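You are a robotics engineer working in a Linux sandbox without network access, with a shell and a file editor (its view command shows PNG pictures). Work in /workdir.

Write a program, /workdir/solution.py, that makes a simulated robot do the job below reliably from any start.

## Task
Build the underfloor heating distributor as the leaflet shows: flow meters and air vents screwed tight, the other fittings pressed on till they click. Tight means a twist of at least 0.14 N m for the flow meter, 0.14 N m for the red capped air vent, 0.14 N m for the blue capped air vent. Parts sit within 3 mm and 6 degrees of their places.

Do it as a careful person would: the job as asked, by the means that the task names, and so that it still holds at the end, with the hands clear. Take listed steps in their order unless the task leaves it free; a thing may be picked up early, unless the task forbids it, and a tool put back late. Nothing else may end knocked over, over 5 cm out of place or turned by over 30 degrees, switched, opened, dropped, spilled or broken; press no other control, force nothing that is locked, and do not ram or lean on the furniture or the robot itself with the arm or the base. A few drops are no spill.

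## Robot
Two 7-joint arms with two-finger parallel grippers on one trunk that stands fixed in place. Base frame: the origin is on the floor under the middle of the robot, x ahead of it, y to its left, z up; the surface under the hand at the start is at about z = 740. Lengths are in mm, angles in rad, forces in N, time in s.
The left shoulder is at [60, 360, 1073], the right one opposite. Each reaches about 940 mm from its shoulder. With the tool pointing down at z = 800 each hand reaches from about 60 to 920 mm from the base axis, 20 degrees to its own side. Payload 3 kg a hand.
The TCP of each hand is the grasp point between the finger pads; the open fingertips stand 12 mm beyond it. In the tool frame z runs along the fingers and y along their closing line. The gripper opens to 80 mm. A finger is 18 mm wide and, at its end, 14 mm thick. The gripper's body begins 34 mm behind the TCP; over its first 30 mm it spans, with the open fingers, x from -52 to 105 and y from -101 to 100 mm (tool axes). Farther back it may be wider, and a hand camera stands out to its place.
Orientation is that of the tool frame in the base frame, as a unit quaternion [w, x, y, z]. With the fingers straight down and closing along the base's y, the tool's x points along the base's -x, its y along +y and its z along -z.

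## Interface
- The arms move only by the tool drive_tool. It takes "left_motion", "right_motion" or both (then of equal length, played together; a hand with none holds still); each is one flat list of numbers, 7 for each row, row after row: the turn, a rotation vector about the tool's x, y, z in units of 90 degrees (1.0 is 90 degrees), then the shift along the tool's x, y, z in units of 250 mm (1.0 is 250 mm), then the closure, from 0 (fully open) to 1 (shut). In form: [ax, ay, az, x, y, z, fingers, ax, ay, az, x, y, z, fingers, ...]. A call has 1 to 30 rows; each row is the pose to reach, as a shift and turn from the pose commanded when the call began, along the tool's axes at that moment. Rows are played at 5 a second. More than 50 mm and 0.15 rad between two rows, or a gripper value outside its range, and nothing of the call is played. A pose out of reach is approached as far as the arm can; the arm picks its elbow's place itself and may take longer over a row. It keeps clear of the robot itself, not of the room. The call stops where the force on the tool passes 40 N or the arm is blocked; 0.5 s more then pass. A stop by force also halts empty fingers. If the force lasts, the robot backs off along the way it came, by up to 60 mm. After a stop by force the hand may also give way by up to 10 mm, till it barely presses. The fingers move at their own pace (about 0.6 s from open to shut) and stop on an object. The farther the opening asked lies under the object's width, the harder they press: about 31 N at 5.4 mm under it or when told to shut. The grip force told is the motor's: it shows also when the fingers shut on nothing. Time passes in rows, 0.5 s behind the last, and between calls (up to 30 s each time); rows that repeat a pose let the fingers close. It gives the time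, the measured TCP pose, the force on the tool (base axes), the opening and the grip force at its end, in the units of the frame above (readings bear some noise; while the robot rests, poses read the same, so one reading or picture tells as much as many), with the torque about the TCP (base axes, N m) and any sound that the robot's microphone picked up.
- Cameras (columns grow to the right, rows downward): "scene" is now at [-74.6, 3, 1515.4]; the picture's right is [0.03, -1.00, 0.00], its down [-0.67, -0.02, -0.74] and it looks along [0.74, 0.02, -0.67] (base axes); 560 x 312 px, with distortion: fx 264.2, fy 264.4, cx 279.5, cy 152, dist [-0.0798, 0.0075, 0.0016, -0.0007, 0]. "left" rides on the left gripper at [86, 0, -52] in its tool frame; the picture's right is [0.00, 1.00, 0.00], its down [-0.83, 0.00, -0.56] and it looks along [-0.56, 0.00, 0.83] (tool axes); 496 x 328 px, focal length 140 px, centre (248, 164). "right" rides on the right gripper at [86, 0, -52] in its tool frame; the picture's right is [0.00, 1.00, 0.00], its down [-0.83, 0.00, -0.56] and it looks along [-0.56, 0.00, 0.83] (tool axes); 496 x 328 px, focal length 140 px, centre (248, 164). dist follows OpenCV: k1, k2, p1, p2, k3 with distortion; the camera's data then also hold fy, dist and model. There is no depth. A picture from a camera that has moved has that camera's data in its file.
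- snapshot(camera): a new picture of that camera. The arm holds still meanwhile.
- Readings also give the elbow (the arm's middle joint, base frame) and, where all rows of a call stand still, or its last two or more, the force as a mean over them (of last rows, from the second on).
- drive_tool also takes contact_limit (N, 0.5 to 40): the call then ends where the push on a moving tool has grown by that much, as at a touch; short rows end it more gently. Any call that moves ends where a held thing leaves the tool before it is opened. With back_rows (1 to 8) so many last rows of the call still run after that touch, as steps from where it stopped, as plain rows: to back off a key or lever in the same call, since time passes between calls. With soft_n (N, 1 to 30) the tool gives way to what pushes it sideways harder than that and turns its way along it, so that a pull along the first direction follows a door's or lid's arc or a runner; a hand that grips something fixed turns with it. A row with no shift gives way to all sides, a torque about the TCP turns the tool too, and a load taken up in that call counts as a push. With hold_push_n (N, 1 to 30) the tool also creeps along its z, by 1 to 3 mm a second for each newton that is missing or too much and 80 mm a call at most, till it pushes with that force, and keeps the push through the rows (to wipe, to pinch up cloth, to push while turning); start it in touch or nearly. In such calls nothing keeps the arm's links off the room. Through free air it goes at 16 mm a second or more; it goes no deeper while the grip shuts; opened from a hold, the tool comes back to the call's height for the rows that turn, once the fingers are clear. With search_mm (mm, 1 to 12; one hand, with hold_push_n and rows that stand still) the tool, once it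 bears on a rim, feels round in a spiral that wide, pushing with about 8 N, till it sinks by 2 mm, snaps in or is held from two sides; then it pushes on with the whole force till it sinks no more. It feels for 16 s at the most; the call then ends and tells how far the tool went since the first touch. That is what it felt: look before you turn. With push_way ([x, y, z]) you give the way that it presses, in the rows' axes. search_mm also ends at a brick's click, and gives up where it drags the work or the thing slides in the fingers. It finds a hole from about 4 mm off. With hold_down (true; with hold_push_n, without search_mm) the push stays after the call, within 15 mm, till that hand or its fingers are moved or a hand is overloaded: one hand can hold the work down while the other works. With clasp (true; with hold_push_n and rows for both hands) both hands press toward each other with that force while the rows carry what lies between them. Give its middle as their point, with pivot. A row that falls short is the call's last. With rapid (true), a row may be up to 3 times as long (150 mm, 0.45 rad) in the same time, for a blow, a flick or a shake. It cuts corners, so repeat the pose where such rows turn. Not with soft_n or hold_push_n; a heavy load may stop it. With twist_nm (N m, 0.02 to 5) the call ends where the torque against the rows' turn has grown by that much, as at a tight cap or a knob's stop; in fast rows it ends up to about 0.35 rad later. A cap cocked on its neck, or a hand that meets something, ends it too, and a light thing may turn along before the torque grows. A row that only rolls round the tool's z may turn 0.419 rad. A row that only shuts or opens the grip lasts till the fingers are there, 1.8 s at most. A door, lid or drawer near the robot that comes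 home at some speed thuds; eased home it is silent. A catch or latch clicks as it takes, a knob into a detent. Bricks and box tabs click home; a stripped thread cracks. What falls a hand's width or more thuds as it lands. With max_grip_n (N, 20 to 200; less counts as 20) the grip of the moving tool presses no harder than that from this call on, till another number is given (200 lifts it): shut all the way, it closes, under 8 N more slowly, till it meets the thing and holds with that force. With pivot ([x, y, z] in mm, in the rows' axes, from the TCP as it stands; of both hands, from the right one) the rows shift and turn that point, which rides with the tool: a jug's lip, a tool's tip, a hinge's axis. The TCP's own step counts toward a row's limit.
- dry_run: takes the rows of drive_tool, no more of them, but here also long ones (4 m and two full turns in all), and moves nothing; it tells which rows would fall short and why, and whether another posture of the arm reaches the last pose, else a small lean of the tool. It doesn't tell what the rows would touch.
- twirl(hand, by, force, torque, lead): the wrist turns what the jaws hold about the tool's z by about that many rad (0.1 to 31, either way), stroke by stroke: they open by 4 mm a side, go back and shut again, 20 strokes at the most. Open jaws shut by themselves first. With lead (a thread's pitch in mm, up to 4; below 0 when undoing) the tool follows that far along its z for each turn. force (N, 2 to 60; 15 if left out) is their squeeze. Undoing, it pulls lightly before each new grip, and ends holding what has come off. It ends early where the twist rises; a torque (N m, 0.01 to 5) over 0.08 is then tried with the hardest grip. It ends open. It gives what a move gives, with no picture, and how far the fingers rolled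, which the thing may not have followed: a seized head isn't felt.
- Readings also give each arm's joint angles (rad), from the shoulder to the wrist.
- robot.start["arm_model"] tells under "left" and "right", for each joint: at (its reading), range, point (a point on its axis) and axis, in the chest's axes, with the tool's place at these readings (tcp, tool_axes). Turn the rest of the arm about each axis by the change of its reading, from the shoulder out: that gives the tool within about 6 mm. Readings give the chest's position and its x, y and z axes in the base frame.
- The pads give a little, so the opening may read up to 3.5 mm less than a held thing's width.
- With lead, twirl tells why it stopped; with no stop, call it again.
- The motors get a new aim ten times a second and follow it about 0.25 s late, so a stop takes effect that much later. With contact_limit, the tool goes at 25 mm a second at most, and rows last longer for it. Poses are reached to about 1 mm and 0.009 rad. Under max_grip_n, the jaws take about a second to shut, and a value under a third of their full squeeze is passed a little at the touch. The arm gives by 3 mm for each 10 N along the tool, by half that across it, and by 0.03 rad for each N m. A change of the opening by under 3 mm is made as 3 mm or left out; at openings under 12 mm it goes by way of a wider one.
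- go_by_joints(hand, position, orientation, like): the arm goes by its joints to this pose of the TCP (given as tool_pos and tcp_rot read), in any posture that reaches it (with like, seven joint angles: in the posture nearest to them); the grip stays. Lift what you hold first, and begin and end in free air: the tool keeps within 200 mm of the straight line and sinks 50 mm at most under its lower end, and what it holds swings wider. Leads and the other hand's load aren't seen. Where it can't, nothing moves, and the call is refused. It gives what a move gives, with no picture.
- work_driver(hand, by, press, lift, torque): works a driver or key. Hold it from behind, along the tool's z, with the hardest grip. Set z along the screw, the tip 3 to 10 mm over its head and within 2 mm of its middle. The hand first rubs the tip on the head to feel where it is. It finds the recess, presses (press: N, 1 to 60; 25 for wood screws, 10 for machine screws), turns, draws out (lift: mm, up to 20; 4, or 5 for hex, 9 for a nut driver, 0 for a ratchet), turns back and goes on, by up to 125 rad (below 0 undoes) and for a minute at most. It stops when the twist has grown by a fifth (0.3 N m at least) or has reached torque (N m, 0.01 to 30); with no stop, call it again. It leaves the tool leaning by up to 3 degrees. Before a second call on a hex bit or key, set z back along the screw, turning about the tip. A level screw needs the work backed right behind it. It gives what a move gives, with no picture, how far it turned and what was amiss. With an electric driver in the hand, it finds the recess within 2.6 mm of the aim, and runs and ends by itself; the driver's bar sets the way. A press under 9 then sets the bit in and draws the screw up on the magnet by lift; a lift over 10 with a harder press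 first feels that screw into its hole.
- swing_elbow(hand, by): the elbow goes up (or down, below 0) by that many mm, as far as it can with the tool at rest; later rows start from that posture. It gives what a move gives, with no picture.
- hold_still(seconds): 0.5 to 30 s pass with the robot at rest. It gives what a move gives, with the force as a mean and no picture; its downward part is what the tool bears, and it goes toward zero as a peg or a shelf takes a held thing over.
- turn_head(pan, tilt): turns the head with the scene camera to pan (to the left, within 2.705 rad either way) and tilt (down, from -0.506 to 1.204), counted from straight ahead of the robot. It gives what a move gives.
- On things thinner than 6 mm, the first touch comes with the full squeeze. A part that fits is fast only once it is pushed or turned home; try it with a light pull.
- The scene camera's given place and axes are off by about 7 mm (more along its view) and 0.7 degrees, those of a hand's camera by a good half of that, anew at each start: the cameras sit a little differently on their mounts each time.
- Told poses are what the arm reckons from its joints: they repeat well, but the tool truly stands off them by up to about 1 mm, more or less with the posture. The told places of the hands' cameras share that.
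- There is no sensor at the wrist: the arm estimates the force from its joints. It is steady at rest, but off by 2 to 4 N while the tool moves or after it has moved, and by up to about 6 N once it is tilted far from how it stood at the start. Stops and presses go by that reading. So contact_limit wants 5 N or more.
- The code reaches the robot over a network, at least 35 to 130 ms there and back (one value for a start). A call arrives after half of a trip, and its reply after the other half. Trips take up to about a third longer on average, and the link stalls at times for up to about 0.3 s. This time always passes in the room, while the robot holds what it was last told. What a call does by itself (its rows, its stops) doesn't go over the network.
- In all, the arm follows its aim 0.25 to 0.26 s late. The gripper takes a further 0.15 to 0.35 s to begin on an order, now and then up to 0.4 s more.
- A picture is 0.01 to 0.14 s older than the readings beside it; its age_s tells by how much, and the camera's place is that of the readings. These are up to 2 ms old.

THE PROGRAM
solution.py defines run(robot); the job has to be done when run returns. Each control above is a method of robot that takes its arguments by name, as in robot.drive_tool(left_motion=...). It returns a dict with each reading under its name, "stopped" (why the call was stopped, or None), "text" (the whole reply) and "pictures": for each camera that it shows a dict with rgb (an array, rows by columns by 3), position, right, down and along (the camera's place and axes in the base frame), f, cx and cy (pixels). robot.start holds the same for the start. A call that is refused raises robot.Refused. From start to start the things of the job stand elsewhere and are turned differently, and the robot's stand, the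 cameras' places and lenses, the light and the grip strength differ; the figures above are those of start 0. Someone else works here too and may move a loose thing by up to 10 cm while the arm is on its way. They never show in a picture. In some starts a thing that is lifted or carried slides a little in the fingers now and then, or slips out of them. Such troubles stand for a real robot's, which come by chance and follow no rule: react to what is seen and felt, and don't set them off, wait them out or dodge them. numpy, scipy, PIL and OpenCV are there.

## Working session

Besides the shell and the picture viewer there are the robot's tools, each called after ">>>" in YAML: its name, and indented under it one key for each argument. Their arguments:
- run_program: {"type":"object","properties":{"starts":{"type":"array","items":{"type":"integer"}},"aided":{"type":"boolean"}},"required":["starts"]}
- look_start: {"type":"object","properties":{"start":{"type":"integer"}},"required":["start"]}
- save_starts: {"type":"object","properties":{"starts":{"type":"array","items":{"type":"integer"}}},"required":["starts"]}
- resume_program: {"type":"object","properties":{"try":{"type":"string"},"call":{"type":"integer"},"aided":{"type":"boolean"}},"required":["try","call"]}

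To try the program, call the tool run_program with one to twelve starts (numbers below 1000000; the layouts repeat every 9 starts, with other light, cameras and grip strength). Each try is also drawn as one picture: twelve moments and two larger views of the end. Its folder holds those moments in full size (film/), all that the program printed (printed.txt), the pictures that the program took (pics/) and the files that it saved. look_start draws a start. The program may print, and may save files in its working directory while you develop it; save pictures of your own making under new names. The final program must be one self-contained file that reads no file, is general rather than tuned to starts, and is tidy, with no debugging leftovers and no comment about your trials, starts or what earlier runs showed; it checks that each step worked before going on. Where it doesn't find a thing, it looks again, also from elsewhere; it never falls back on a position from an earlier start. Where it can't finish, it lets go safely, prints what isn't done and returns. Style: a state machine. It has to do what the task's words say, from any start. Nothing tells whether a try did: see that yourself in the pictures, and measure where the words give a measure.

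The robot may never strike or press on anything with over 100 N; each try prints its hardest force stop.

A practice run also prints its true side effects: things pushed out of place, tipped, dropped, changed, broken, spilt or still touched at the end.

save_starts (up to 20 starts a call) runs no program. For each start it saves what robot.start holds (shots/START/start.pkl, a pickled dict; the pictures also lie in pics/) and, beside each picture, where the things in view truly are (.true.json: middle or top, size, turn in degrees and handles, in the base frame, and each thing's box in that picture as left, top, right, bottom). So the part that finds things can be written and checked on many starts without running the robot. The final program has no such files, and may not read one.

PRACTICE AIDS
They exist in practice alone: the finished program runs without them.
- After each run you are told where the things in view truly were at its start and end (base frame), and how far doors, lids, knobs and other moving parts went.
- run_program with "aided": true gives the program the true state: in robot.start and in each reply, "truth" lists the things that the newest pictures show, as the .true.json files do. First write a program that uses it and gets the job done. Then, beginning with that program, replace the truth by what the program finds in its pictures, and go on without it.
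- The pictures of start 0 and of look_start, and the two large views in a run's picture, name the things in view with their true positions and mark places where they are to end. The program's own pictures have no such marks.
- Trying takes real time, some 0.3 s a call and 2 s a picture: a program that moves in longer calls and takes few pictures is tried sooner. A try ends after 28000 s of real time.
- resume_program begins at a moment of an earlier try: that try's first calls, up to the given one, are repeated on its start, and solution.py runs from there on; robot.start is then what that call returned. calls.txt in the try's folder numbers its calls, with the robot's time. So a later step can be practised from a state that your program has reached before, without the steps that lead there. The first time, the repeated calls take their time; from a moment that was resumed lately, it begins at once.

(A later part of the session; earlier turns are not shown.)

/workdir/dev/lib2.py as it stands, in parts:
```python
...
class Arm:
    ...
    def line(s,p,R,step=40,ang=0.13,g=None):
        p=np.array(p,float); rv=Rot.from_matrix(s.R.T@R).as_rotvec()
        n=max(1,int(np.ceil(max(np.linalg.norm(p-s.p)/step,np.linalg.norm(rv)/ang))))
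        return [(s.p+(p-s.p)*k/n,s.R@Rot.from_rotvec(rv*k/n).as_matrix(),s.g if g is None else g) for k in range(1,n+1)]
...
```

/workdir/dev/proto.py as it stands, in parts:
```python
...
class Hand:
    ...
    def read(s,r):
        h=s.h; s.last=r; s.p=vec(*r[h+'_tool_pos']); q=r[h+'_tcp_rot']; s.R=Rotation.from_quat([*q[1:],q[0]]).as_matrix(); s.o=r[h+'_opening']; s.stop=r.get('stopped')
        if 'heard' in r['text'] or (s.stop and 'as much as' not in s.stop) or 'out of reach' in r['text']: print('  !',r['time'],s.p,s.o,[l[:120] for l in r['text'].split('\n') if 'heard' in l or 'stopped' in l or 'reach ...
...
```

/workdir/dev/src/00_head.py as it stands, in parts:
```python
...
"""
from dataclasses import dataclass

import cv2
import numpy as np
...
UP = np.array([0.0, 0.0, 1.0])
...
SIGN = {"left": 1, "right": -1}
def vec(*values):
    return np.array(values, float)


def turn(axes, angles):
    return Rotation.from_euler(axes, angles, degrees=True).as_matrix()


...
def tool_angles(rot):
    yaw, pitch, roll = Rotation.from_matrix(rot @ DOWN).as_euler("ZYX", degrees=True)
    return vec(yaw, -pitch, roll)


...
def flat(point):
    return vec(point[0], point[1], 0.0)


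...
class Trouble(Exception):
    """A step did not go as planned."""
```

View /workdir/v/a.png

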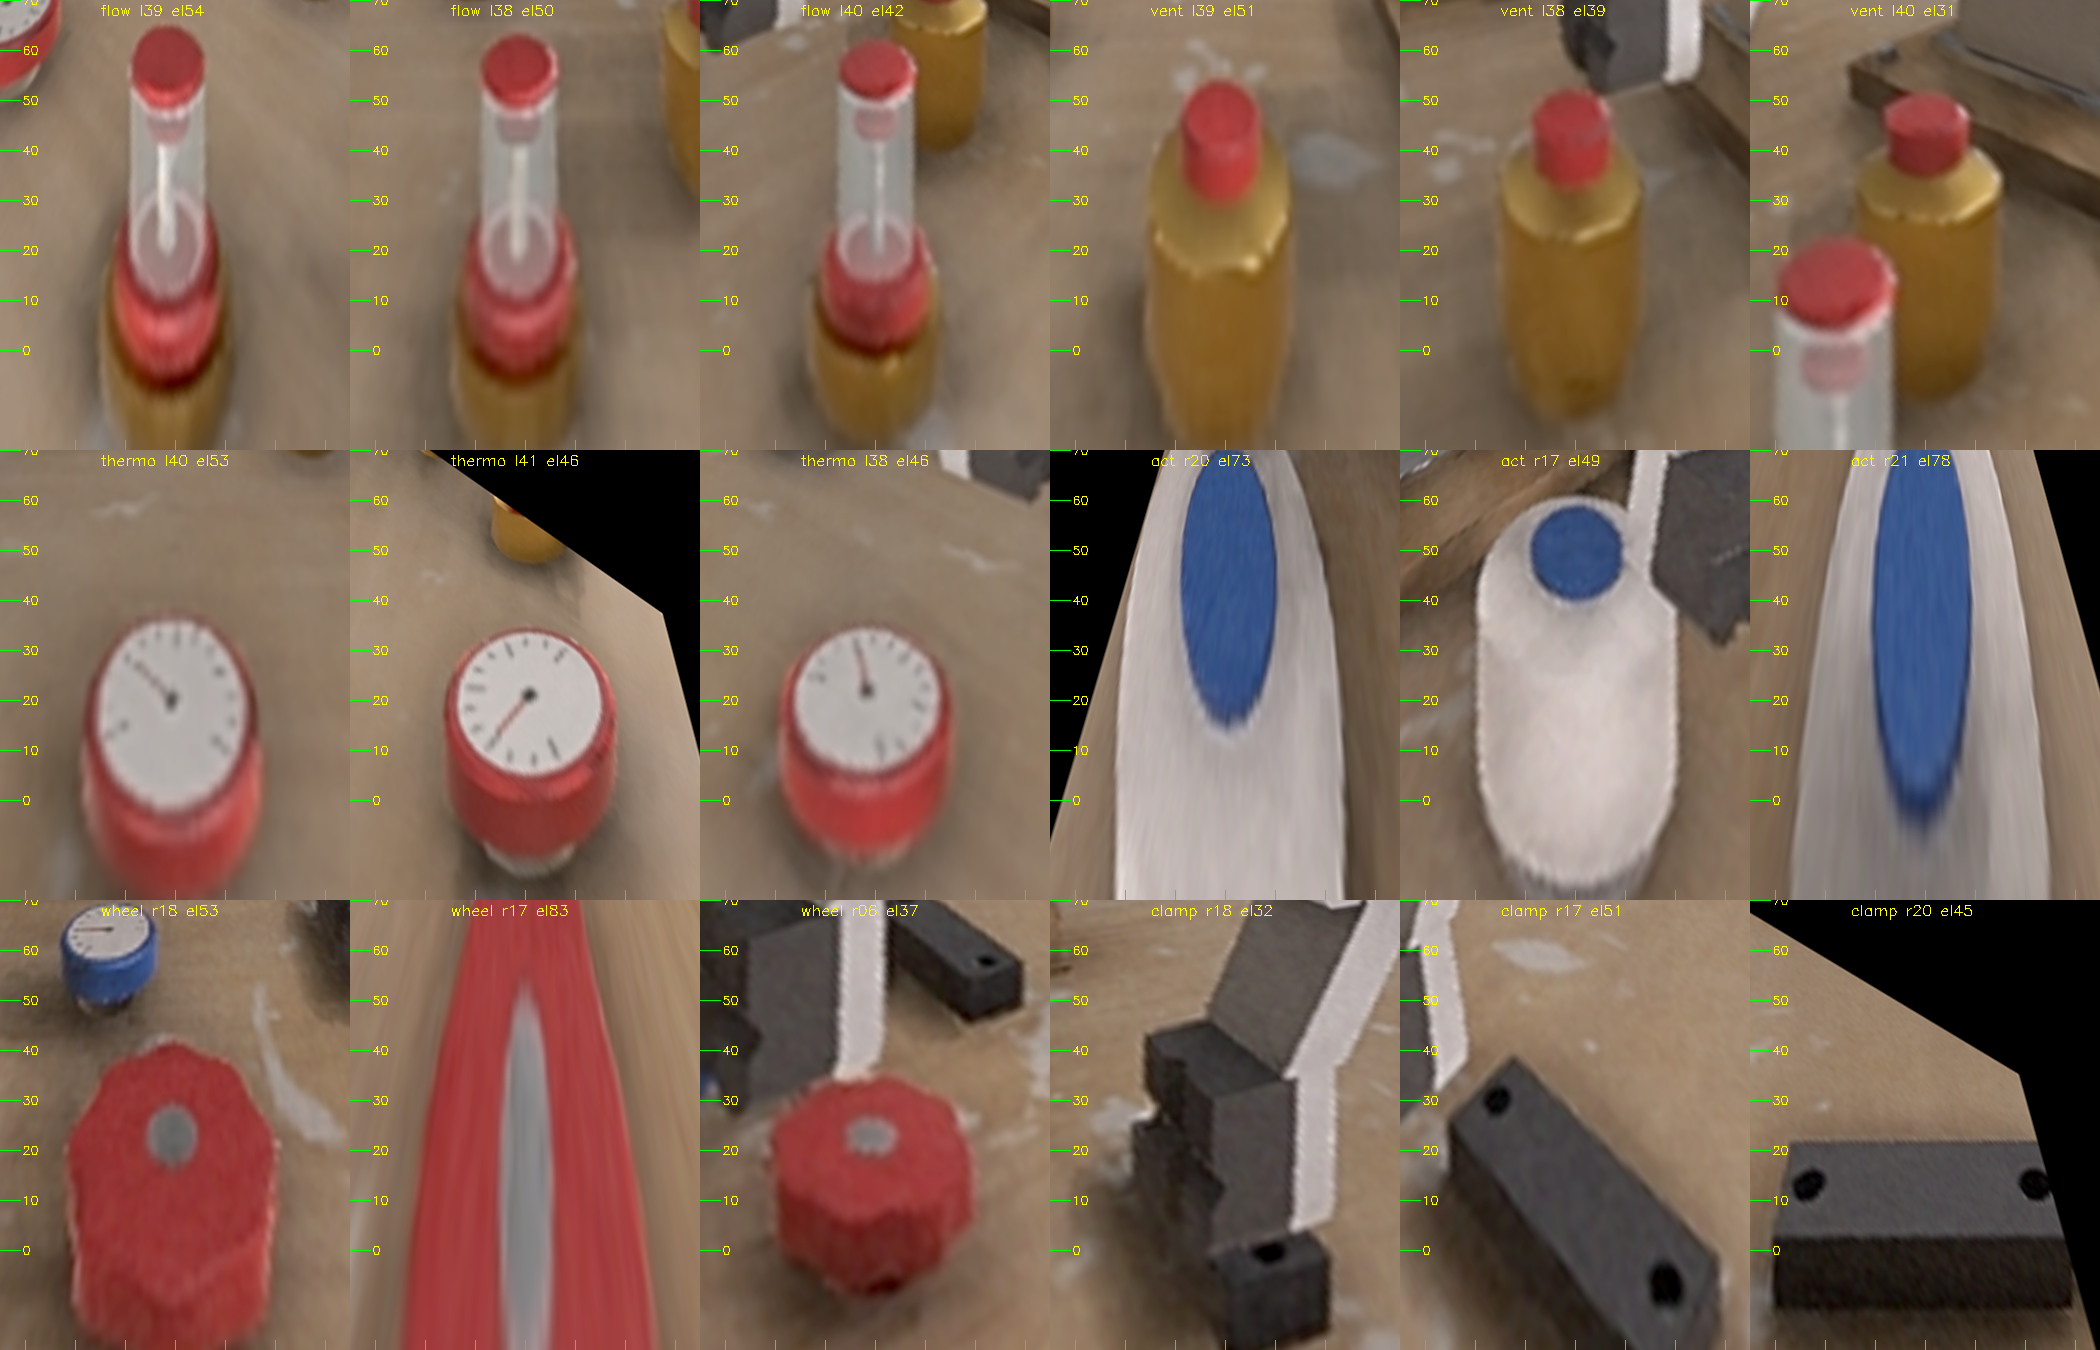

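```bash
cd /workdir
cat > dev/src/10_shapes.py <<'EOF'


# ---------------------------------------------------------------- shapes of the things

RED, BLUE, WHITE, BLACK, BRASS, OTHER = range(6)


class Solid:
    """A convex piece of one colour between two rings of corners."""

    def __init__(self, low, high, colour):
        n = len(low)
        self.colour, self.corners = colour, np.vstack([low, high])
        this, following = np.arange(n), (np.arange(n) + 1) % n
        faces = np.vstack([np.c_[this, following, this + n], [0, 1, 2], [n, n + 1, n + 2]])
        a, b, c = self.corners[faces.T]
        normals = unit(np.cross(b - a, c - a))
        self.normals = normals * np.sign(np.sum(normals * (a - self.corners.mean(0)), 1))[:, None]
        self.levels = np.sum(self.normals * a, 1)
        # Each edge: its two corners and the two faces that meet in it.
        self.edges = np.vstack([np.c_[this, following, this, this * 0 + n],
                                np.c_[this + n, following + n, this, this * 0 + n + 1],
                                np.c_[following, following + n, this, following]])


def block(xs, ys, zs, colour):
    ring = vec(xs[0], ys[0], xs[1], ys[0], xs[1], ys[1], xs[0], ys[1]).reshape(4, 2)
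    return Solid(*(np.c_[ring, np.full(4, z)] for z in zs), colour)


def drum(radii, zs, colour, x=0.0, y=0.0, sides=20):
    """An upright cylinder or, with two radii, a cone."""
    angles = np.arange(sides) * 2 * np.pi / sides
    return Solid(*(np.c_[x + r * np.cos(angles), y + r * np.sin(angles), np.full(sides, z)]
                   for r, z in zip(np.broadcast_to(radii, 2), zs)), colour)


class Shape:
    """A thing as a set of solids in its own frame, whose origin is the middle of its foot."""

    def __init__(self, *solids):
        self.solids = solids
        self.corners = np.vstack([s.corners for s in solids])
        self.colours = np.array([s.colour for s in solids])
        most = max(len(s.levels) for s in solids)
        self.normals = np.float32([np.resize(s.normals, (most, 3)) for s in solids])
        self.levels = np.float32([np.resize(s.levels, most) for s in solids])
        self.middle = (self.corners.min(0) + self.corners.max(0)) / 2
        self.radius = np.linalg.norm(self.corners - self.middle, axis=1).max()

    def cast(self, origins, rays):
        """How far each ray goes till it meets a solid, and which one that is."""
        normals = self.normals.reshape(-1, 3).T
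        shape = (-1, *self.levels.shape)
        rates = (np.float32(rays) @ normals).reshape(shape) + np.float32(1e-9)
        steps = (self.levels - (np.float32(origins) @ normals).reshape(shape)) / rates
        enter = np.where(rates < 0, steps, -np.inf).max(2)
        leave = np.where(rates > 0, steps, np.inf).min(2)
        depths = np.where((enter < leave) & (enter > 0), enter, np.inf)
        return depths.min(1), depths.argmin(1)

    @cached_property
    def skin(self):
        """Points spread over the open surface: places, normals and colours."""
        rng = np.random.default_rng(0)
        low, high = self.corners.min(0), self.corners.max(0)
        rays = unit(rng.normal(size=(2500, 3)))
        origins = rng.uniform(low, high, rays.shape) - 2.1 * self.radius * rays
        depths, which = self.cast(origins, rays)
        hit = np.isfinite(depths)
        points, which = origins[hit] + depths[hit, None] * rays[hit], which[hit]
        face = (np.einsum("nfk,nk->nf", self.normals[which], points) - self.levels[which]).argmax(1)
        return points, self.normals[which, face], self.colours[which]
EOF
cat > dev/src/20_camera.py <<'EOF'


# ---------------------------------------------------------------- pictures


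class View:
    """A picture of a hand's camera, with the place that it was taken from."""

    def __init__(self, picture, mount):
        self.rgb, self.focal = np.ascontiguousarray(picture["rgb"]), picture["f"]
        self.centre = vec(picture["cx"], picture["cy"]) - 0.5
        axes = np.c_[picture["right"], picture["down"], picture["along"]]
        self.told = vec(*picture["position"]), Rotation.from_matrix(axes).as_matrix()
        self.correct(mount)

    def correct(self, mount):
        """Applies the shift and twist by which the camera sits off its told place."""
        pos, rot = self.told
        self.pos = pos + rot @ mount[:3]
        self.rot = rot @ Rotation.from_rotvec(mount[3:], degrees=True).as_matrix()

    def project(self, points):
        """The pixels of these points, and their depths."""
        local = (points - self.pos) @ self.rot
        return local[..., :2] / np.maximum(local[..., 2:], 5.0) * self.focal + self.centre, local[..., 2]

    def rays(self, pixels):
        plane = (pixels - self.centre) / self.focal
        return unit(np.concatenate([plane, np.ones_like(plane[..., :1])], -1) @ self.rot.T)

    def meet(self, pixels, height):
        rays = self.rays(pixels)
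        return self.pos + rays * ((height - self.pos[2]) / rays[..., 2])[..., None]


def peak(patch):
    """Where the highest point of a 3 x 3 patch of samples lies, counted from its middle."""
    slope = vec(patch[2, 1] - patch[0, 1], patch[1, 2] - patch[1, 0]) / 2
    mixed = (patch[2, 2] + patch[0, 0] - patch[2, 0] - patch[0, 2]) / 4
    bend = np.diag([patch[2, 1] + patch[0, 1], patch[1, 2] + patch[1, 0]]) - 2 * patch[1, 1] * np.eye(2)
    return -np.linalg.lstsq(bend + mixed * (1 - np.eye(2)), slope, rcond=None)[0]


def table_map(view, grid):
    """The table's grain as seen from above, and the mm per pixel where it can be used."""
    pixels, depths = view.project(grid)
    u, v = np.float32(pixels).transpose(2, 0, 1)
    rgb = cv2.remap(view.rgb, u, v, cv2.INTER_CUBIC).astype(np.float32) + 8
    coarseness = 1 / (np.minimum(*(np.hypot(np.gradient(u, axis=k), np.gradient(v, axis=k)) for k in (0, 1))) + 1e-6)
    good = (depths > 20) & (u > 3) & (u < view.rgb.shape[1] - 4) & (v > 3) & (v < 200) & (coarseness < 3)
    red, green, blue = rgb.transpose(2, 0, 1)
    things = (blue > 1.15 * red) | (green < 0.58 * red) | (rgb.max(2) < 60) | (blue < 0.33 * red)
    good &= cv2.dilate(np.uint8(things), np.ones((11, 11))) == 0
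    grain = cv2.GaussianBlur(np.log(blue), (0, 0), 1.3) - cv2.GaussianBlur(np.log(blue), (0, 0), 6)
    return grain, np.where(cv2.erode(np.uint8(good), np.ones((33, 33))) > 0, coarseness, np.inf)


def table_marks(views, grid, slack, half=14):
    """Marks on the table that several views show, as rows of mark, view, pixel and weight."""
    grains, coarseness = map(np.array, zip(*(table_map(view, grid) for view in views)))
    sharpest = coarseness.argmin(0)
    strength = np.take_along_axis(np.array([cv2.cornerMinEigenVal(g, 15) for g in grains]), sharpest[None], 0)[0]
    strength[np.isfinite(coarseness).sum(0) < 2] = 0
    wide = half + slack
    strength[:wide], strength[-wide:], strength[:, :wide], strength[:, -wide:] = 0, 0, 0, 0
    spots = np.argwhere((strength == cv2.dilate(strength, np.ones((21, 21)))) & (strength > 0))
    rows = []
    for mark, (i, j) in enumerate(sorted(spots, key=lambda s: -strength[s[0], s[1]])[:150]):
        patch = grains[sharpest[i, j], i - half:i + half + 1, j - half:j + half + 1]
        sightings = []
        for k in np.flatnonzero(np.isfinite(coarseness[:, i, j])):
            match = cv2.matchTemplate(grains[k, i - wide:i + wide + 1, j - wide:j + wide + 1], patch,
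                                      cv2.TM_CCOEFF_NORMED)
            a, b = np.unravel_index(match.argmax(), match.shape)
            if match[a, b] > 0.75 and min(a, b) > 0 and max(a, b) < 2 * slack:
                shift = vec(a, b) - slack + np.clip(peak(match[a - 1:a + 2, b - 1:b + 2]), -1, 1)
                pixel = views[k].project(grid[i, j] + flat(shift))[0]
                sightings.append((mark, k, *pixel, 1 / (0.3 + 0.3 * coarseness[k, i, j])))
        if len(sightings) > 1:
            rows += sightings
    return np.array(rows).reshape(-1, 5)


def calibrate(views, table):
    """Finds a camera's mount and the table's height: with them all views agree on the table's marks."""
    middle = np.mean([view.pos for view in views], 0).round()
    xs, ys = np.meshgrid(middle[0] + np.arange(-220, 280), middle[1] + np.arange(-300, 320), indexing="ij")
    guess = np.r_[np.zeros(6), table]
    for slack in (12, 4):
        rows = table_marks(views, np.dstack([xs, ys, np.full(xs.shape, guess[6])]), slack)
        if len(rows) < 60:
            raise Trouble("too few marks on the table to calibrate a camera")
        marks, weights = np.unique(rows[:, 0], return_inverse=True)[1], rows[:, 4]

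        def scatter(values):
            places = np.zeros((len(rows), 3))
            for k, view in enumerate(views):
                view.correct(values[:6])
                places[rows[:, 1] == k] = view.meet(rows[rows[:, 1] == k, 2:4], values[6])
            means = np.c_[[np.bincount(marks, places[:, k] * weights ** 2) for k in (0, 1)]].T
            means /= np.bincount(marks, weights ** 2)[:, None]
            return ((places[:, :2] - means[marks]) * weights[:, None]).ravel()

        guess = least_squares(scatter, guess, loss="cauchy", f_scale=0.7).x
        error = np.median(np.abs(scatter(guess)))
    if error > 0.8:
        raise Trouble("the views of the table do not agree")
    calibrate.info = len(rows), error
    return guess[:6], guess[6]
EOF
python - <<'EOF'
s=open('dev/src/00_head.py').read()
s=s.replace("from dataclasses import dataclass\n","from dataclasses import dataclass\nfrom functools import cached_property\n")
s=s.replace("def turn(axes","def unit(vectors):\n    return vectors / np.linalg.norm(vectors, axis=-1, keepdims=True)\n\n\ndef turn(axes")
open('dev/src/00_head.py','w').write(s)
EOF
cat > dev/load.py <<'EOF'
import glob,pickle,os,sys,time
for _f in sorted(glob.glob('/workdir/dev/src/*.py')): exec(compile(open(_f).read(),_f,'exec'))
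np.set_printoptions(precision=2,suppress=True,linewidth=200)
SETS=sorted(glob.glob('/workdir/runs/02[02]_start*'),key=lambda d:int(d.split('start')[1]))
def raw(f):
    r=pickle.load(open(f,'rb')); h=list(r['pictures'])[0]; return r,h
def mounts(d):
    fn=d+'/mounts.pk'
    if not os.path.exists(fn):
        out={}
        for h in SIGN:
            fs=sorted(glob.glob(d+'/*_survey.pkl')) or sorted(glob.glob(d+'/%s*.pkl'%h[0]))
            vs=[View(r['pictures'][h],np.zeros(6)) for r,g in map(raw,fs) if g==h]
            t=time.time(); out[h]=calibrate(vs,740.); print(d[-12:],h,out[h][0],round(out[h][1],2),getattr(calibrate,'info',0),round(time.time()-t,1))
        pickle.dump(out,open(fn,'wb'))
    return pickle.load(open(fn,'rb'))
def load(f):
    r,h=raw(f); m=mounts(os.path.dirname(f))[h]; v=View(r['pictures'][h],m[0]); v.table=m[1]; v.hand=h; v.truth=r.get('truth',[]); v.name=f
    st=r['state']; q=st[h+'_tcp_rot']; v.tp=vec(*st[h+'_tool_pos']); v.tR=Rotation.from_quat([*q[1:],q[0]]).as_matrix(); v.opening=st[h+'_opening']
    if 'dress' in globals(): dress(v)
    return v
EOF
cd dev && python -c "
exec(open('load.py').read())
for d in ['/workdir/runs/005_start0']+SETS: mounts(d)"
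```

```text
s/005_start0 left [ 0.53 -5.55  1.22 -0.52 -0.19 -0.13] 739.77 (533, np.float64(0.16287124432416022)) 2.0
s/005_start0 right [-1.82  0.77  6.    0.2   0.08 -0.17] 739.85 (473, np.float64(0.2732569566125766)) 2.5
s/020_start1 left [-4.21 -4.43 -3.12  0.37 -0.47  0.18] 739.63 (281, np.float64(0.19690774943483078)) 1.1
s/020_start1 right [ 0.59  2.76  0.06 -0.35 -0.18 -0.12] 738.98 (409, np.float64(0.30973764408330967)) 1.1
s/020_start2 left [ 3.76  3.58  5.63 -0.35 -0.17  0.34] 740.17 (408, np.float64(0.1683639750539535)) 1.0
s/020_start2 right [ 0.06  1.93  3.92  0.23  0.19 -0.16] 739.7 (349, np.float64(0.2069555322636783)) 1.0
s/022_start3 left [ 5.02  1.13  0.86  0.    0.32 -0.14] 739.6 (355, np.float64(0.18959192201817882)) 1.0
s/022_start3 right [ 2.69  1.28 -7.79 -0.42  0.01  0.01] 739.17 (341, np.float64(0.1815868004270294)) 1.0
s/022_start4 left [-1.4   1.75  1.71  0.56  0.05  0.43] 739.99 (440, np.float64(0.15569806419292787)) 1.0
s/022_start4 right [ 0.53 -0.35  4.05 -0.14 -0.17 -0.18] 739.42 (296, np.float64(0.17866794757067414)) 1.1
s/022_start5 left [ 3.11  3.09 -1.84  0.23 -0.13 -0.13] 739.79 (262, np.float64(0.21188817346062142)) 1.1
s/022_start5 right [-2.75  1.14 -3.55  0.14  0.11 -0.1 ] 739.45 (410, np.float64(0.22211169539143405)) 1.1
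s/022_start6 left [-0.85 -1.43  4.45 -0.33  0.12  0.01] 738.8 (423, np.float64(0.40423661677559986)) 1.1
s/022_start6 right [-3.84 -4.69 -0.78  0.2  -0.27  0.1 ] 738.18 (400, np.float64(0.2911149435725856)) 1.0
s/022_start7 left [-4.02 -3.36  0.3  -0.26  0.18 -0.  ] 739.96 (306, np.float64(0.17689918034909596)) 1.0
s/022_start7 right [-2.25 -0.89 -0.54 -0.07  0.03  0.13] 739.35 (307, np.float64(0.2353461352666238)) 1.0
s/022_start8 left [-2.89  0.75 -3.52  0.33  0.32  0.38] 739.9 (407, np.float64(0.17932645948313114)) 1.0
s/022_start8 right [-2.47 -0.1  -2.53 -0.21  0.22 -0.19] 739.45 (378, np.float64(0.20253417858636236)) 1.0
s/022_start9 left [-0.58  0.01 -4.28 -0.11 -0.06  0.24] 740.01 (276, np.float64(0.11420761813049876)) 1.0
s/022_start9 right [-3.43 -0.27  2.9   0.06 -0.3  -0.4 ] 739.1 (214, np.float64(0.181501108928393)) 1.0
/022_start10 left [-2.32  2.83 -0.   -0.12  0.2   0.09] 739.79 (228, np.float64(0.19152654644287176)) 1.0
/022_start10 right [-0.38  2.47 -4.22 -0.2  -0.03 -0.1 ] 739.75 (229, np.float64(0.21902708254998532)) 1.0
```

```bash
cd /workdir/dev && cat > t3.py <<'EOF'
exec(open('load.py').read())
for d in SETS:
  for h in SIGN:
    vs=[v for v in map(load,sorted(glob.glob(d+'/*_survey.pkl'))) if v.hand==h]; m,tz=mounts(d)[h]
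    middle=np.mean([v.pos for v in vs],0).round()
    xs,ys=np.meshgrid(middle[0]+np.arange(-220,280),middle[1]+np.arange(-300,320),indexing='ij')
    rows=table_marks(vs,np.dstack([xs,ys,np.full(xs.shape,tz)]),4); marks,w=np.unique(rows[:,0],return_inverse=True)[1],rows[:,4]; f0=vs[0].focal; c0=vs[0].centre.copy()
    def sc(x):
        P=np.zeros((len(rows),3))
        for k,v in enumerate(vs):
            v.correct(x[:6]); v.focal=f0+x[7]; v.centre=c0+x[9:11]; px=rows[rows[:,1]==k,2:4]-v.centre; px=px*(1+x[8]/100*(px**2).sum(1,keepdims=True)/f0**2)
            P[rows[:,1]==k]=v.meet(px+v.centre,x[6])
        M=np.c_[[np.bincount(marks,P[:,k]*w**2) for k in (0,1)]].T/np.bincount(marks,w**2)[:,None]
        return ((P[:,:2]-M[marks])*w[:,None]).ravel()
    x0=np.r_[m,tz,0,0,0,0]; s=least_squares(sc,x0,loss='cauchy',f_scale=.7)
    print(d[-7:],h[0],f0,round(np.median(abs(sc(x0))),2),round(np.median(abs(s.fun)),2),s.x-np.r_[m,740,0,0,0,0])
EOF
python t3.py
```

```text
_start1 l 140.1 0.2 0.19 [-0.11  0.06  0.36  0.04 -0.    0.   -0.32 -0.23  0.02 -0.07 -0.08]
_start1 r 140.1 0.31 0.3 [ 0.04  0.19  0.06 -0.04  0.    0.   -1.02 -0.02  0.03  0.05  0.22]
_start2 l 140.1 0.17 0.16 [-0.07  0.07  0.53 -0.02 -0.02  0.    0.22 -0.24  0.1  -0.1   0.1 ]
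_start2 r 140.1 0.2 0.2 [-0.3  -0.12  0.38  0.04 -0.01  0.   -0.26 -0.18  0.05 -0.23 -0.19]
_start3 l 140.1 0.19 0.18 [-0.24 -0.04  0.6   0.07  0.    0.   -0.28 -0.33  0.05 -0.16 -0.23]
_start3 r 140.1 0.18 0.18 [-0.21  0.07  0.35  0.02  0.    0.   -0.75 -0.26  0.   -0.12 -0.02]
_start4 l 140.1 0.16 0.16 [-0.12  0.03 -0.31 -0.03  0.   -0.   -0.06  0.17 -0.03 -0.07  0.1 ]
_start4 r 140.1 0.17 0.17 [-0.08  0.07  0.93  0.1  -0.01  0.   -0.36 -0.6   0.03 -0.07 -0.27]
_start5 l 140.1 0.21 0.21 [-0.15 -0.16  0.36  0.07  0.   -0.   -0.14 -0.13  0.05 -0.08 -0.29]
_start5 r 140.1 0.23 0.22 [-0.09 -0.03  0.58  0.05 -0.   -0.   -0.43 -0.35  0.03 -0.07 -0.18]
_start6 l 140.1 0.41 0.4 [-0.23 -0.17 -0.97 -0.1  -0.01  0.01 -1.43  0.69 -0.01 -0.18  0.19]
_start6 r 140.1 0.29 0.29 [-0.07 -0.11  0.45  0.04  0.01  0.   -1.74 -0.25  0.04 -0.03 -0.19]
_start7 l 140.1 0.17 0.17 [ 0.06 -0.14  0.36  0.07  0.    0.    0.01 -0.15  0.04  0.05 -0.28]
_start7 r 140.1 0.23 0.23 [-0.01 -0.2   0.13  0.02 -0.01  0.   -0.6  -0.08  0.02 -0.03 -0.2 ]
_start8 l 140.1 0.18 0.18 [-0.04  0.08  0.39 -0.03  0.    0.   -0.02 -0.2   0.08 -0.03  0.1 ]
_start8 r 140.1 0.2 0.2 [-0.05  0.13  0.54 -0.02 -0.01 -0.   -0.41 -0.36  0.04 -0.05  0.1 ]
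_start9 l 140.1 0.12 0.11 [-0.03 -0.12  0.25  0.08 -0.   -0.    0.01 -0.12 -0.   -0.03 -0.28]
_start9 r 140.1 0.18 0.18 [-0.09  0.26  0.24 -0.01 -0.    0.01 -0.8  -0.22 -0.01 -0.06  0.17]
start10 l 140.1 0.18 0.16 [ 0.03  0.11 -1.1  -0.16  0.   -0.   -0.32  0.65  0.    0.02  0.5 ]
start10 r 140.1 0.21 0.2 [ 0.29 -0.15  0.86  0.11  0.   -0.   -0.06 -0.5   0.04  0.2  -0.43]
```

```bash
cd /workdir/dev && cat > t4.py <<'EOF'
exec(open('load.py').read())
def ortho(v,o,a,b,la,lb,s):
    i,j=np.meshgrid(np.arange(int(la*s))/s,np.arange(int(lb*s))/s)
    uv=np.float32(v.project(vec(*o)+i[...,None]*vec(*a)+j[...,None]*vec(*b))[0])
    im=cv2.remap(np.ascontiguousarray(v.rgb[...,::-1]),uv[...,0],uv[...,1],cv2.INTER_CUBIC); return (255*(im/255.)**.75).astype(np.uint8)
if __name__=='__main__':
  V=[load(f) for f in sorted(glob.glob('/workdir/runs/005_start0/[lr]*.pkl'))]
  for v in V: print(v.name[-7:-4],v.pos.round(),tool_angles(v.tR).round(),end=' | ')
EOF
python t4.py; ls ../runs/01[3-9]_start0 | tr '\n' ' '
```

```text
l26 [509. 201. 998.] [ 0. -0.  0.] | l27 [598. 110. 997.] [90.  0.  0.] | l28 [600. 291. 998.] [-90.   0.  -0.] | l29 [ 599.  261. 1032.] [-90. -25.   0.] | l30 [ 545.  202. 1036.] [ -0. -30.  -0.] | l31 [509. 201. 899.] [0. 0. 0.] | l32 [448. 102. 864.] [-0. 20. -0.] | l33 [641.   6. 990.] [  0. -18.   0.] | l34 [690.  51. 968.] [ 0. -0.  0.] | l35 [638.  71. 963.] [ -0. -10.  -0.] | l36 [741.  91. 967.] [-90.  -0.  -0.] | l37 [638. 214. 978.] [0. 0. 0.] | l38 [638. 214. 878.] [ 0. -0.  0.] | l39 [673. 161. 879.] [-0. -0.  0.] | l40 [638. 292. 877.] [ 0. -0. -0.] | l41 [729. 411. 878.] [-0. -0.  0.] | l42 [759. 258. 948.] [-0.  0.  0.] | l43 [817. 260. 857.] [-0. 30.  0.] | l44 [817. 380. 856.] [ 0. 30. -0.] | l45 [812. 161. 847.] [-0. 35.  0.] | r00 [ 517. -202.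  997.] [ 0.  0. -0.] | r01 [ 602. -282.  998.] [90. -0. -0.] | r02 [ 683. -199.  997.] [-180.    0.   -0.] | r03 [ 602. -254. 1028.] [ 90. -25.  -0.] | r04 [ 553. -202. 1032.] [ -0. -30.   0.] | r05 [ 557. -130.  997.] [-60.  -0.  -0.] | r06 [ 517. -202.  897.] [ 0.  0. -0.] | r07 [ 457. -102.  867.] [-0. 20.  0.] | r08 [653. -25. 990.] [  0. -19.   0.] | r09 [698. -22. 968.] [-0. -0. -0.] | r10 [647. -92. 960.] [  0. -10.   0.] | r11 [718. -93. 967.] [-0. -0. -0.] | r12 [ 762. -172.  967.] [90. -0. -0.] | r13 [ 762. -103.  967.] [90.  0.  0.] | r14 [742. -94. 936.] [90. 20. -0.] | r15 [ 842. -103.  967.] [170.   0.  -0.] | r16 [ 657. -303.  967.] [ 0.  0. -0.] | r17 [ 672. -293.  898.] [  0. -15.   0.] | r18 [ 593. -307.  857.] [-0. -0.  0.] | r19 [ 515. -377.  837.] [0. 0. 0.] | r20 [ 758. -242.  896.] [-0. -0. -0.] | r21 [ 749. -177.  899.] [-0.  0. -1.] | r22 [ 823. -261.  858.] [-0. 30.  0.] | r23 [ 825. -382.  859.] [-0. 30.  1.] | r24 [ 821. -171.  851.] [-0. 35. -0.] | r25 [ 768. -269.  947.] [ 0.  0. -0.] | ../runs/013_start0: c0_0.pkl c0_1.pkl c0_2.pkl c0_3.pkl c0_4.pkl c1_0.pkl c1_1.pkl c1_2.pkl c1_3.pkl c1_4.pkl c2_0.pkl c2_1.pkl c2_2.pkl c2_3.pkl c2_4.pkl c3_0.pkl c3_1.pkl c3_2.pkl c3_3.pkl c3_4.pkl calls.txt film film.png pics printed.txt solution.py  ../runs/014_start0: c0_0.pkl c0_1.pkl c0_2.pkl c0_3.pkl c0_4.pkl c1_0.pkl c1_1.pkl c1_2.pkl c1_3.pkl c1_4.pkl c2_0.pkl calls.txt film film.png pics printed.txt solution.py  ../runs/015_start0: c0_2.pkl c1_2.pkl calls.txt f0.pkl f1.pkl f2.pkl f3.pkl film film.png pics printed.txt solution.py  ../runs/016_start0: calls.txt f1.pkl f2.pkl f3.pkl film film.png pics printed.txt solution.py  ../runs/017_start0: calls.txt film film.png pics printed.txt solution.py  ../runs/018_start0: a0.pkl a1.pkl a2.pkl a3.pkl a4.pkl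 calls.txt film film.png pics printed.txt solution.py t0.pkl t1.pkl t2.pkl t3.pkl t4.pkl  ../runs/019_start0: calls.txt film film.png pics printed.txt solution.py w0.pkl w00.pkl w1.pkl w2.pkl w3.pkl w4.pkl 
```

```bash
cd /workdir/dev && cat > t5.py <<'EOF'
import sys; __name__='x'; exec(open('t4.py').read())
L=lambda n:load('/workdir/runs/005_start0/%s.pkl'%n)
def ruler(im,o,s,ov,la):
    for t in range(0,la,1):
        if (o-t)%20==0: cv2.line(im,(int(t*s),0),(int(t*s),8),(0,255,0)); cv2.putText(im,str(o-t),(int(t*s)-12,20),0,.4,(0,255,255))
    for t in range(0,int(im.shape[0]/s)):
        if (ov-t)%10==0: cv2.line(im,(0,int(t*s)),(8,int(t*s)),(0,255,0)); cv2.putText(im,str(ov-t),(10,int(t*s)+4),0,.4,(0,255,255))
    return im
out=[]
for n,y0 in (('l44',235.4),('l45',235.4),('r24',-289.6),('r23',-289.6)):
    v=L(n); out.append(ruler(ortho(v,(930,y0+220,822),(0,-1,0),(0,0,-1),400,70,5),220,5,40,400))
cv2.imwrite('/workdir/v/a.png',np.vstack(out))
EOF
python t5.py
```

```text
(no output)
```

View /workdir/v/a.png

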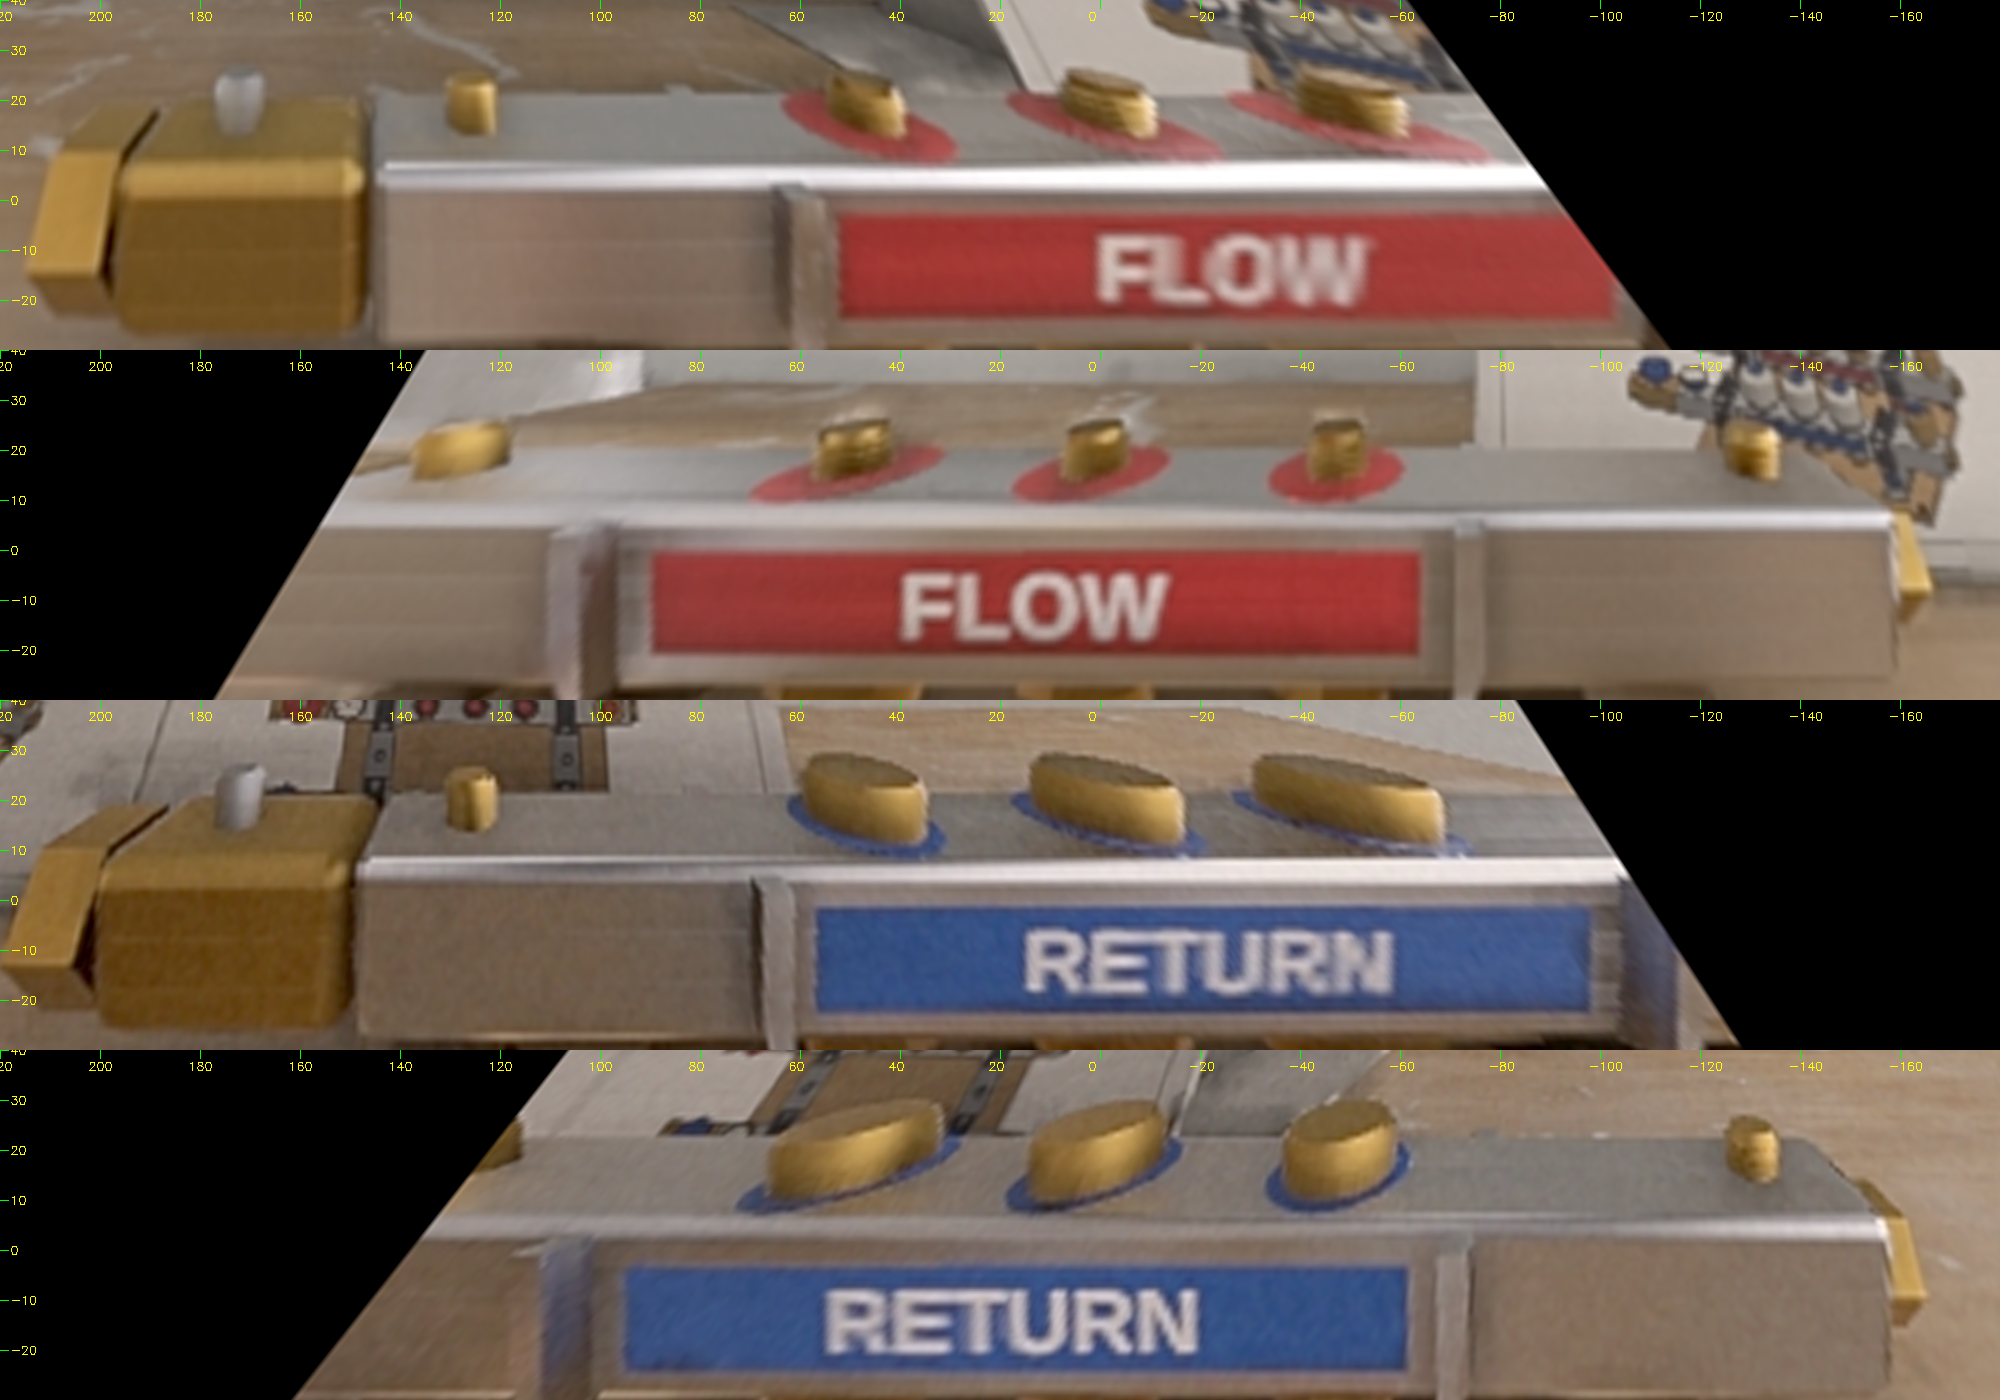

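```bash
cd /workdir/dev && cat >> src/10_shapes.py <<'EOF'


def nut(radius, ys):
    angles = np.radians(np.arange(30, 390, 60))
    return Solid(*(np.c_[radius * np.cos(angles), np.full(6, y), 16 + radius * np.sin(angles)] for y in ys), BRASS)


STUDS = (0.0, -48.0, 48.0)                      # places along a bar
VENT_STUD, DIAL_STUD, WHEEL_STEM = -130.0, 126.5, 172.5
BAR_TOP, BAR_BALANCE = 32.0, 22.0               # height of a bar; where along it its weight acts
SEATS = {"red": vec(48, 0, 68), "blue": vec(-48, 0, 40)}
BRACKETS = (88.0, -88.0)
PINS = (22.3, -22.3)


def bar_shape(colour, stud):
    return Shape(
        block((-16, 16), (-144, 144), (0, 32), OTHER), block((-16, 16), (144, 188), (0, 32), BRASS),
        nut(19, (188, 203)), nut(14, (-158, -144)),
        *(block((x, x + 0.3), (-66, 66), (7, 25), colour) for x in (-16.3, 16)),
        *(block((-20, 20), (y - 2, y + 2), (2, 29), OTHER) for y in (-74, 74)),
        *(drum(13.5, (32, 32.3), colour, y=y) for y in STUDS),
        *(drum(stud, (32.3, 41.5), BRASS, y=y) for y in STUDS),
        *(drum(10, (-18, 0), BRASS, y=y) for y in STUDS),
        drum(4.8, (32, 41.5), BRASS, y=VENT_STUD), drum(4.8, (32, 42), BRASS, y=DIAL_STUD),
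        drum(4.8, (32, 42), OTHER, y=WHEEL_STEM))


def board_shape():
    solids = [block((-97, 97), (-124, 124), (0, 12), OTHER)]
    for y in BRACKETS:
        ys = (y - 10, y + 10)
        solids.append(block((-90, 90), ys, (12, 15), OTHER))
        for colour, (x, _, z) in zip((RED, BLUE), SEATS.values()):
            solids += [block((x - 28, x + 28), ys, (15, z), OTHER),
                       block((x - 28.3, x - 28), (y - 8, y + 8), (z - 16, z - 2), colour)]
            for pin in PINS:
                solids += [block((x + pin - 5.2, x + pin + 5.2), ys, (z, z + 32), BLACK),
                           drum(2.5, (z + 32, z + 41), OTHER, x + pin, y, 8)]
    return Shape(*solids)


def vent_shape(colour):
    return Shape(drum(14.4, (0, 35), BRASS), drum((14.4, 8), (35, 40), BRASS), drum(7.8, (40, 49), colour))


def thermometer_shape(colour):
    return Shape(drum(10, (0, 9), OTHER), drum(17, (9, 21), colour), drum(14.5, (21, 21.5), WHITE))


def wheel_shape(colour):
    return Shape(drum(10, (0, 10), colour), drum(20, (10, 22), colour), drum(5, (22, 22.4), OTHER))


SHAPES = {
    "board": board_shape(),
    "rest": Shape(block((-25, 25), (-125, 125), (0, 6), OTHER),
                  *(block((-25, 25), (y - 10, y + 10), (6, 26), OTHER) for y in (-112, 112))),
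    "red bar": bar_shape(RED, 5), "blue bar": bar_shape(BLUE, 10.5),
    "clamp": Shape(block((-28, 28), (-10, 10), (0, 14), BLACK)),
    "flow meter": Shape(drum(13, (0, 13), BRASS), drum(10.5, (13, 22), RED), drum(7.4, (22, 56), WHITE),
                        drum(7.6, (56, 59), RED)),
    "actuator": Shape(drum(13.5, (0, 8), OTHER), drum(19.5, (8, 44), WHITE), drum((19.5, 15), (44, 50), WHITE),
                      drum(9, (50, 51), BLUE)),
    "red vent": vent_shape(RED), "blue vent": vent_shape(BLUE),
    "red thermometer": thermometer_shape(RED), "blue thermometer": thermometer_shape(BLUE),
    "red wheel": wheel_shape(RED), "blue wheel": wheel_shape(BLUE),
}


@dataclass(eq=False)
class Thing:
    name: str
    pos: np.ndarray
    rot: np.ndarray

    @property
    def shape(self):
        return SHAPES[self.name]

    @property
    def tilt(self):
        return float(np.degrees(np.arccos(np.clip(self.rot[2, 2], -1, 1))))

    @property
    def yaw(self):
        return float(np.degrees(np.arctan2(self.rot[1, 0], self.rot[0, 0])))

    def place(self, points):
        return self.pos + points @ self.rot.T

    def cast(self, origins, rays):
        return self.shape.cast((origins - self.pos) @ self.rot, rays @ self.rot)
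EOF
cat >> load.py <<'EOF'
def short(n):
    for k,s in (('clamp','clamp'),('flow','flow meter'),('actuator','actuator')):
        if k in n: return s
    for k,s in (('bar','bar'),('vent','vent'),('thermo','thermometer'),('wheel','wheel')):
        if k in n: return n.split()[0]+' '+s
def true_things(v,z=None):
    out=[]
    for t in v.truth:
        n=short(t['name'])
        if n is None or t['tilt']>3: continue
        R=turn('z',t['yaw']+90); p=vec(*t['centre'][:2],t['foot_top_z'][0])
        if 'bar' in n: p=p+vec(0,0,18)-R@vec(0,22.5,0)
        out.append(Thing(n,p+(v.table-740)*UP,R@turn('z',90) if n=='clamp' else R))
    return out
EOF
cat > t6.py <<'EOF'
exec(open('load.py').read())
import matplotlib; matplotlib.use('Agg'); import matplotlib.pyplot as plt
D={c:[] for c in range(7)}
for d in SETS:
  refs={h:[] for h in SIGN}
  for f in sorted(glob.glob(d+'/*_survey.pkl'))+sorted(glob.glob(d+'/*_hover.pkl')):
    v=load(f); im=v.rgb.astype(np.float32)+4; ref=np.median(im[305:325,100:400].reshape(-1,3),0); T=true_things(v)
    tab=np.median(im[10:170,60:440].reshape(-1,3),0)
    refs[v.hand].append(np.r_[np.log(ref[[0,2]]/ref[1]),ref[1]/100,np.log(tab[[0,2]]/tab[1]),tab[1]/100])
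    L=np.log(im/ref); F=np.dstack([L[...,0]-L[...,1],L[...,2]-L[...,1],np.log(im.max(2)/tab.max())])
    px=np.mgrid[4:492:2,4:190:2].reshape(2,-1).T; lab=np.full(len(px),6); dep=np.full(len(px),np.inf); near=np.zeros(len(px),bool)
    for t in T:
        c,z=v.project(t.place(t.shape.corners))
        if z.min()<10: continue
        m=np.flatnonzero(((px>c.min(0)-3)&(px<c.max(0)+3)).all(1)); near[m]=True
        if not len(m): continue
        a=[t.cast(v.pos,v.rays(px[m]+o)) for o in ((0,0),(1.5,0),(-1.5,0),(0,1.5),(0,-1.5))]
        ok=np.all([np.isfinite(x[0])&(x[1]==a[0][1]) for x in a],0); fr=a[0][0]<dep[m]
        lab[m[fr]]=np.where(ok[fr],t.shape.colours[a[0][1][fr]],5); dep[m[fr]]=a[0][0][fr]
    P=v.meet(px,740); lab[(lab==6)&(near|(P[:,0]<430)|(P[:,0]>880)|(abs(P[:,1])>550)|((abs(P[:,1])<260)&(P[:,0]>640)))]=5
    for c in D: x=F[px[lab==c,1],px[lab==c,0]]; D[c].append(x[np.random.permutation(len(x))[:60]])
  for h in SIGN: print(d[-7:],h[0],np.median(refs[h],0),np.std(refs[h],0))
fig,ax=plt.subplots(1,2,figsize=(18,8))
for c,col in ((6,'tan'),(0,'r'),(1,'b'),(2,'c'),(3,'k'),(4,'gold')):
    x=np.vstack(D[c]); x=x[np.random.permutation(len(x))[:4000]]; ax[0].plot(x[:,0],x[:,1],'.',color=col,ms=1.5); ax[1].plot(x[:,0]-x[:,1],x[:,2],'.',color=col,ms=1.5)
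for a in ax: a.grid()
plt.tight_layout(); plt.savefig('/workdir/v/a.png',dpi=90)
EOF
python t6.py
```

```text
Traceback (most recent call last):
  File "/workdir/dev/t6.py", line 2, in <module>
    import matplotlib; matplotlib.use('Agg'); import matplotlib.pyplot as plt
    ^^^^^^^^^^^^^^^^^
ModuleNotFoundError: No module named 'matplotlib'
```

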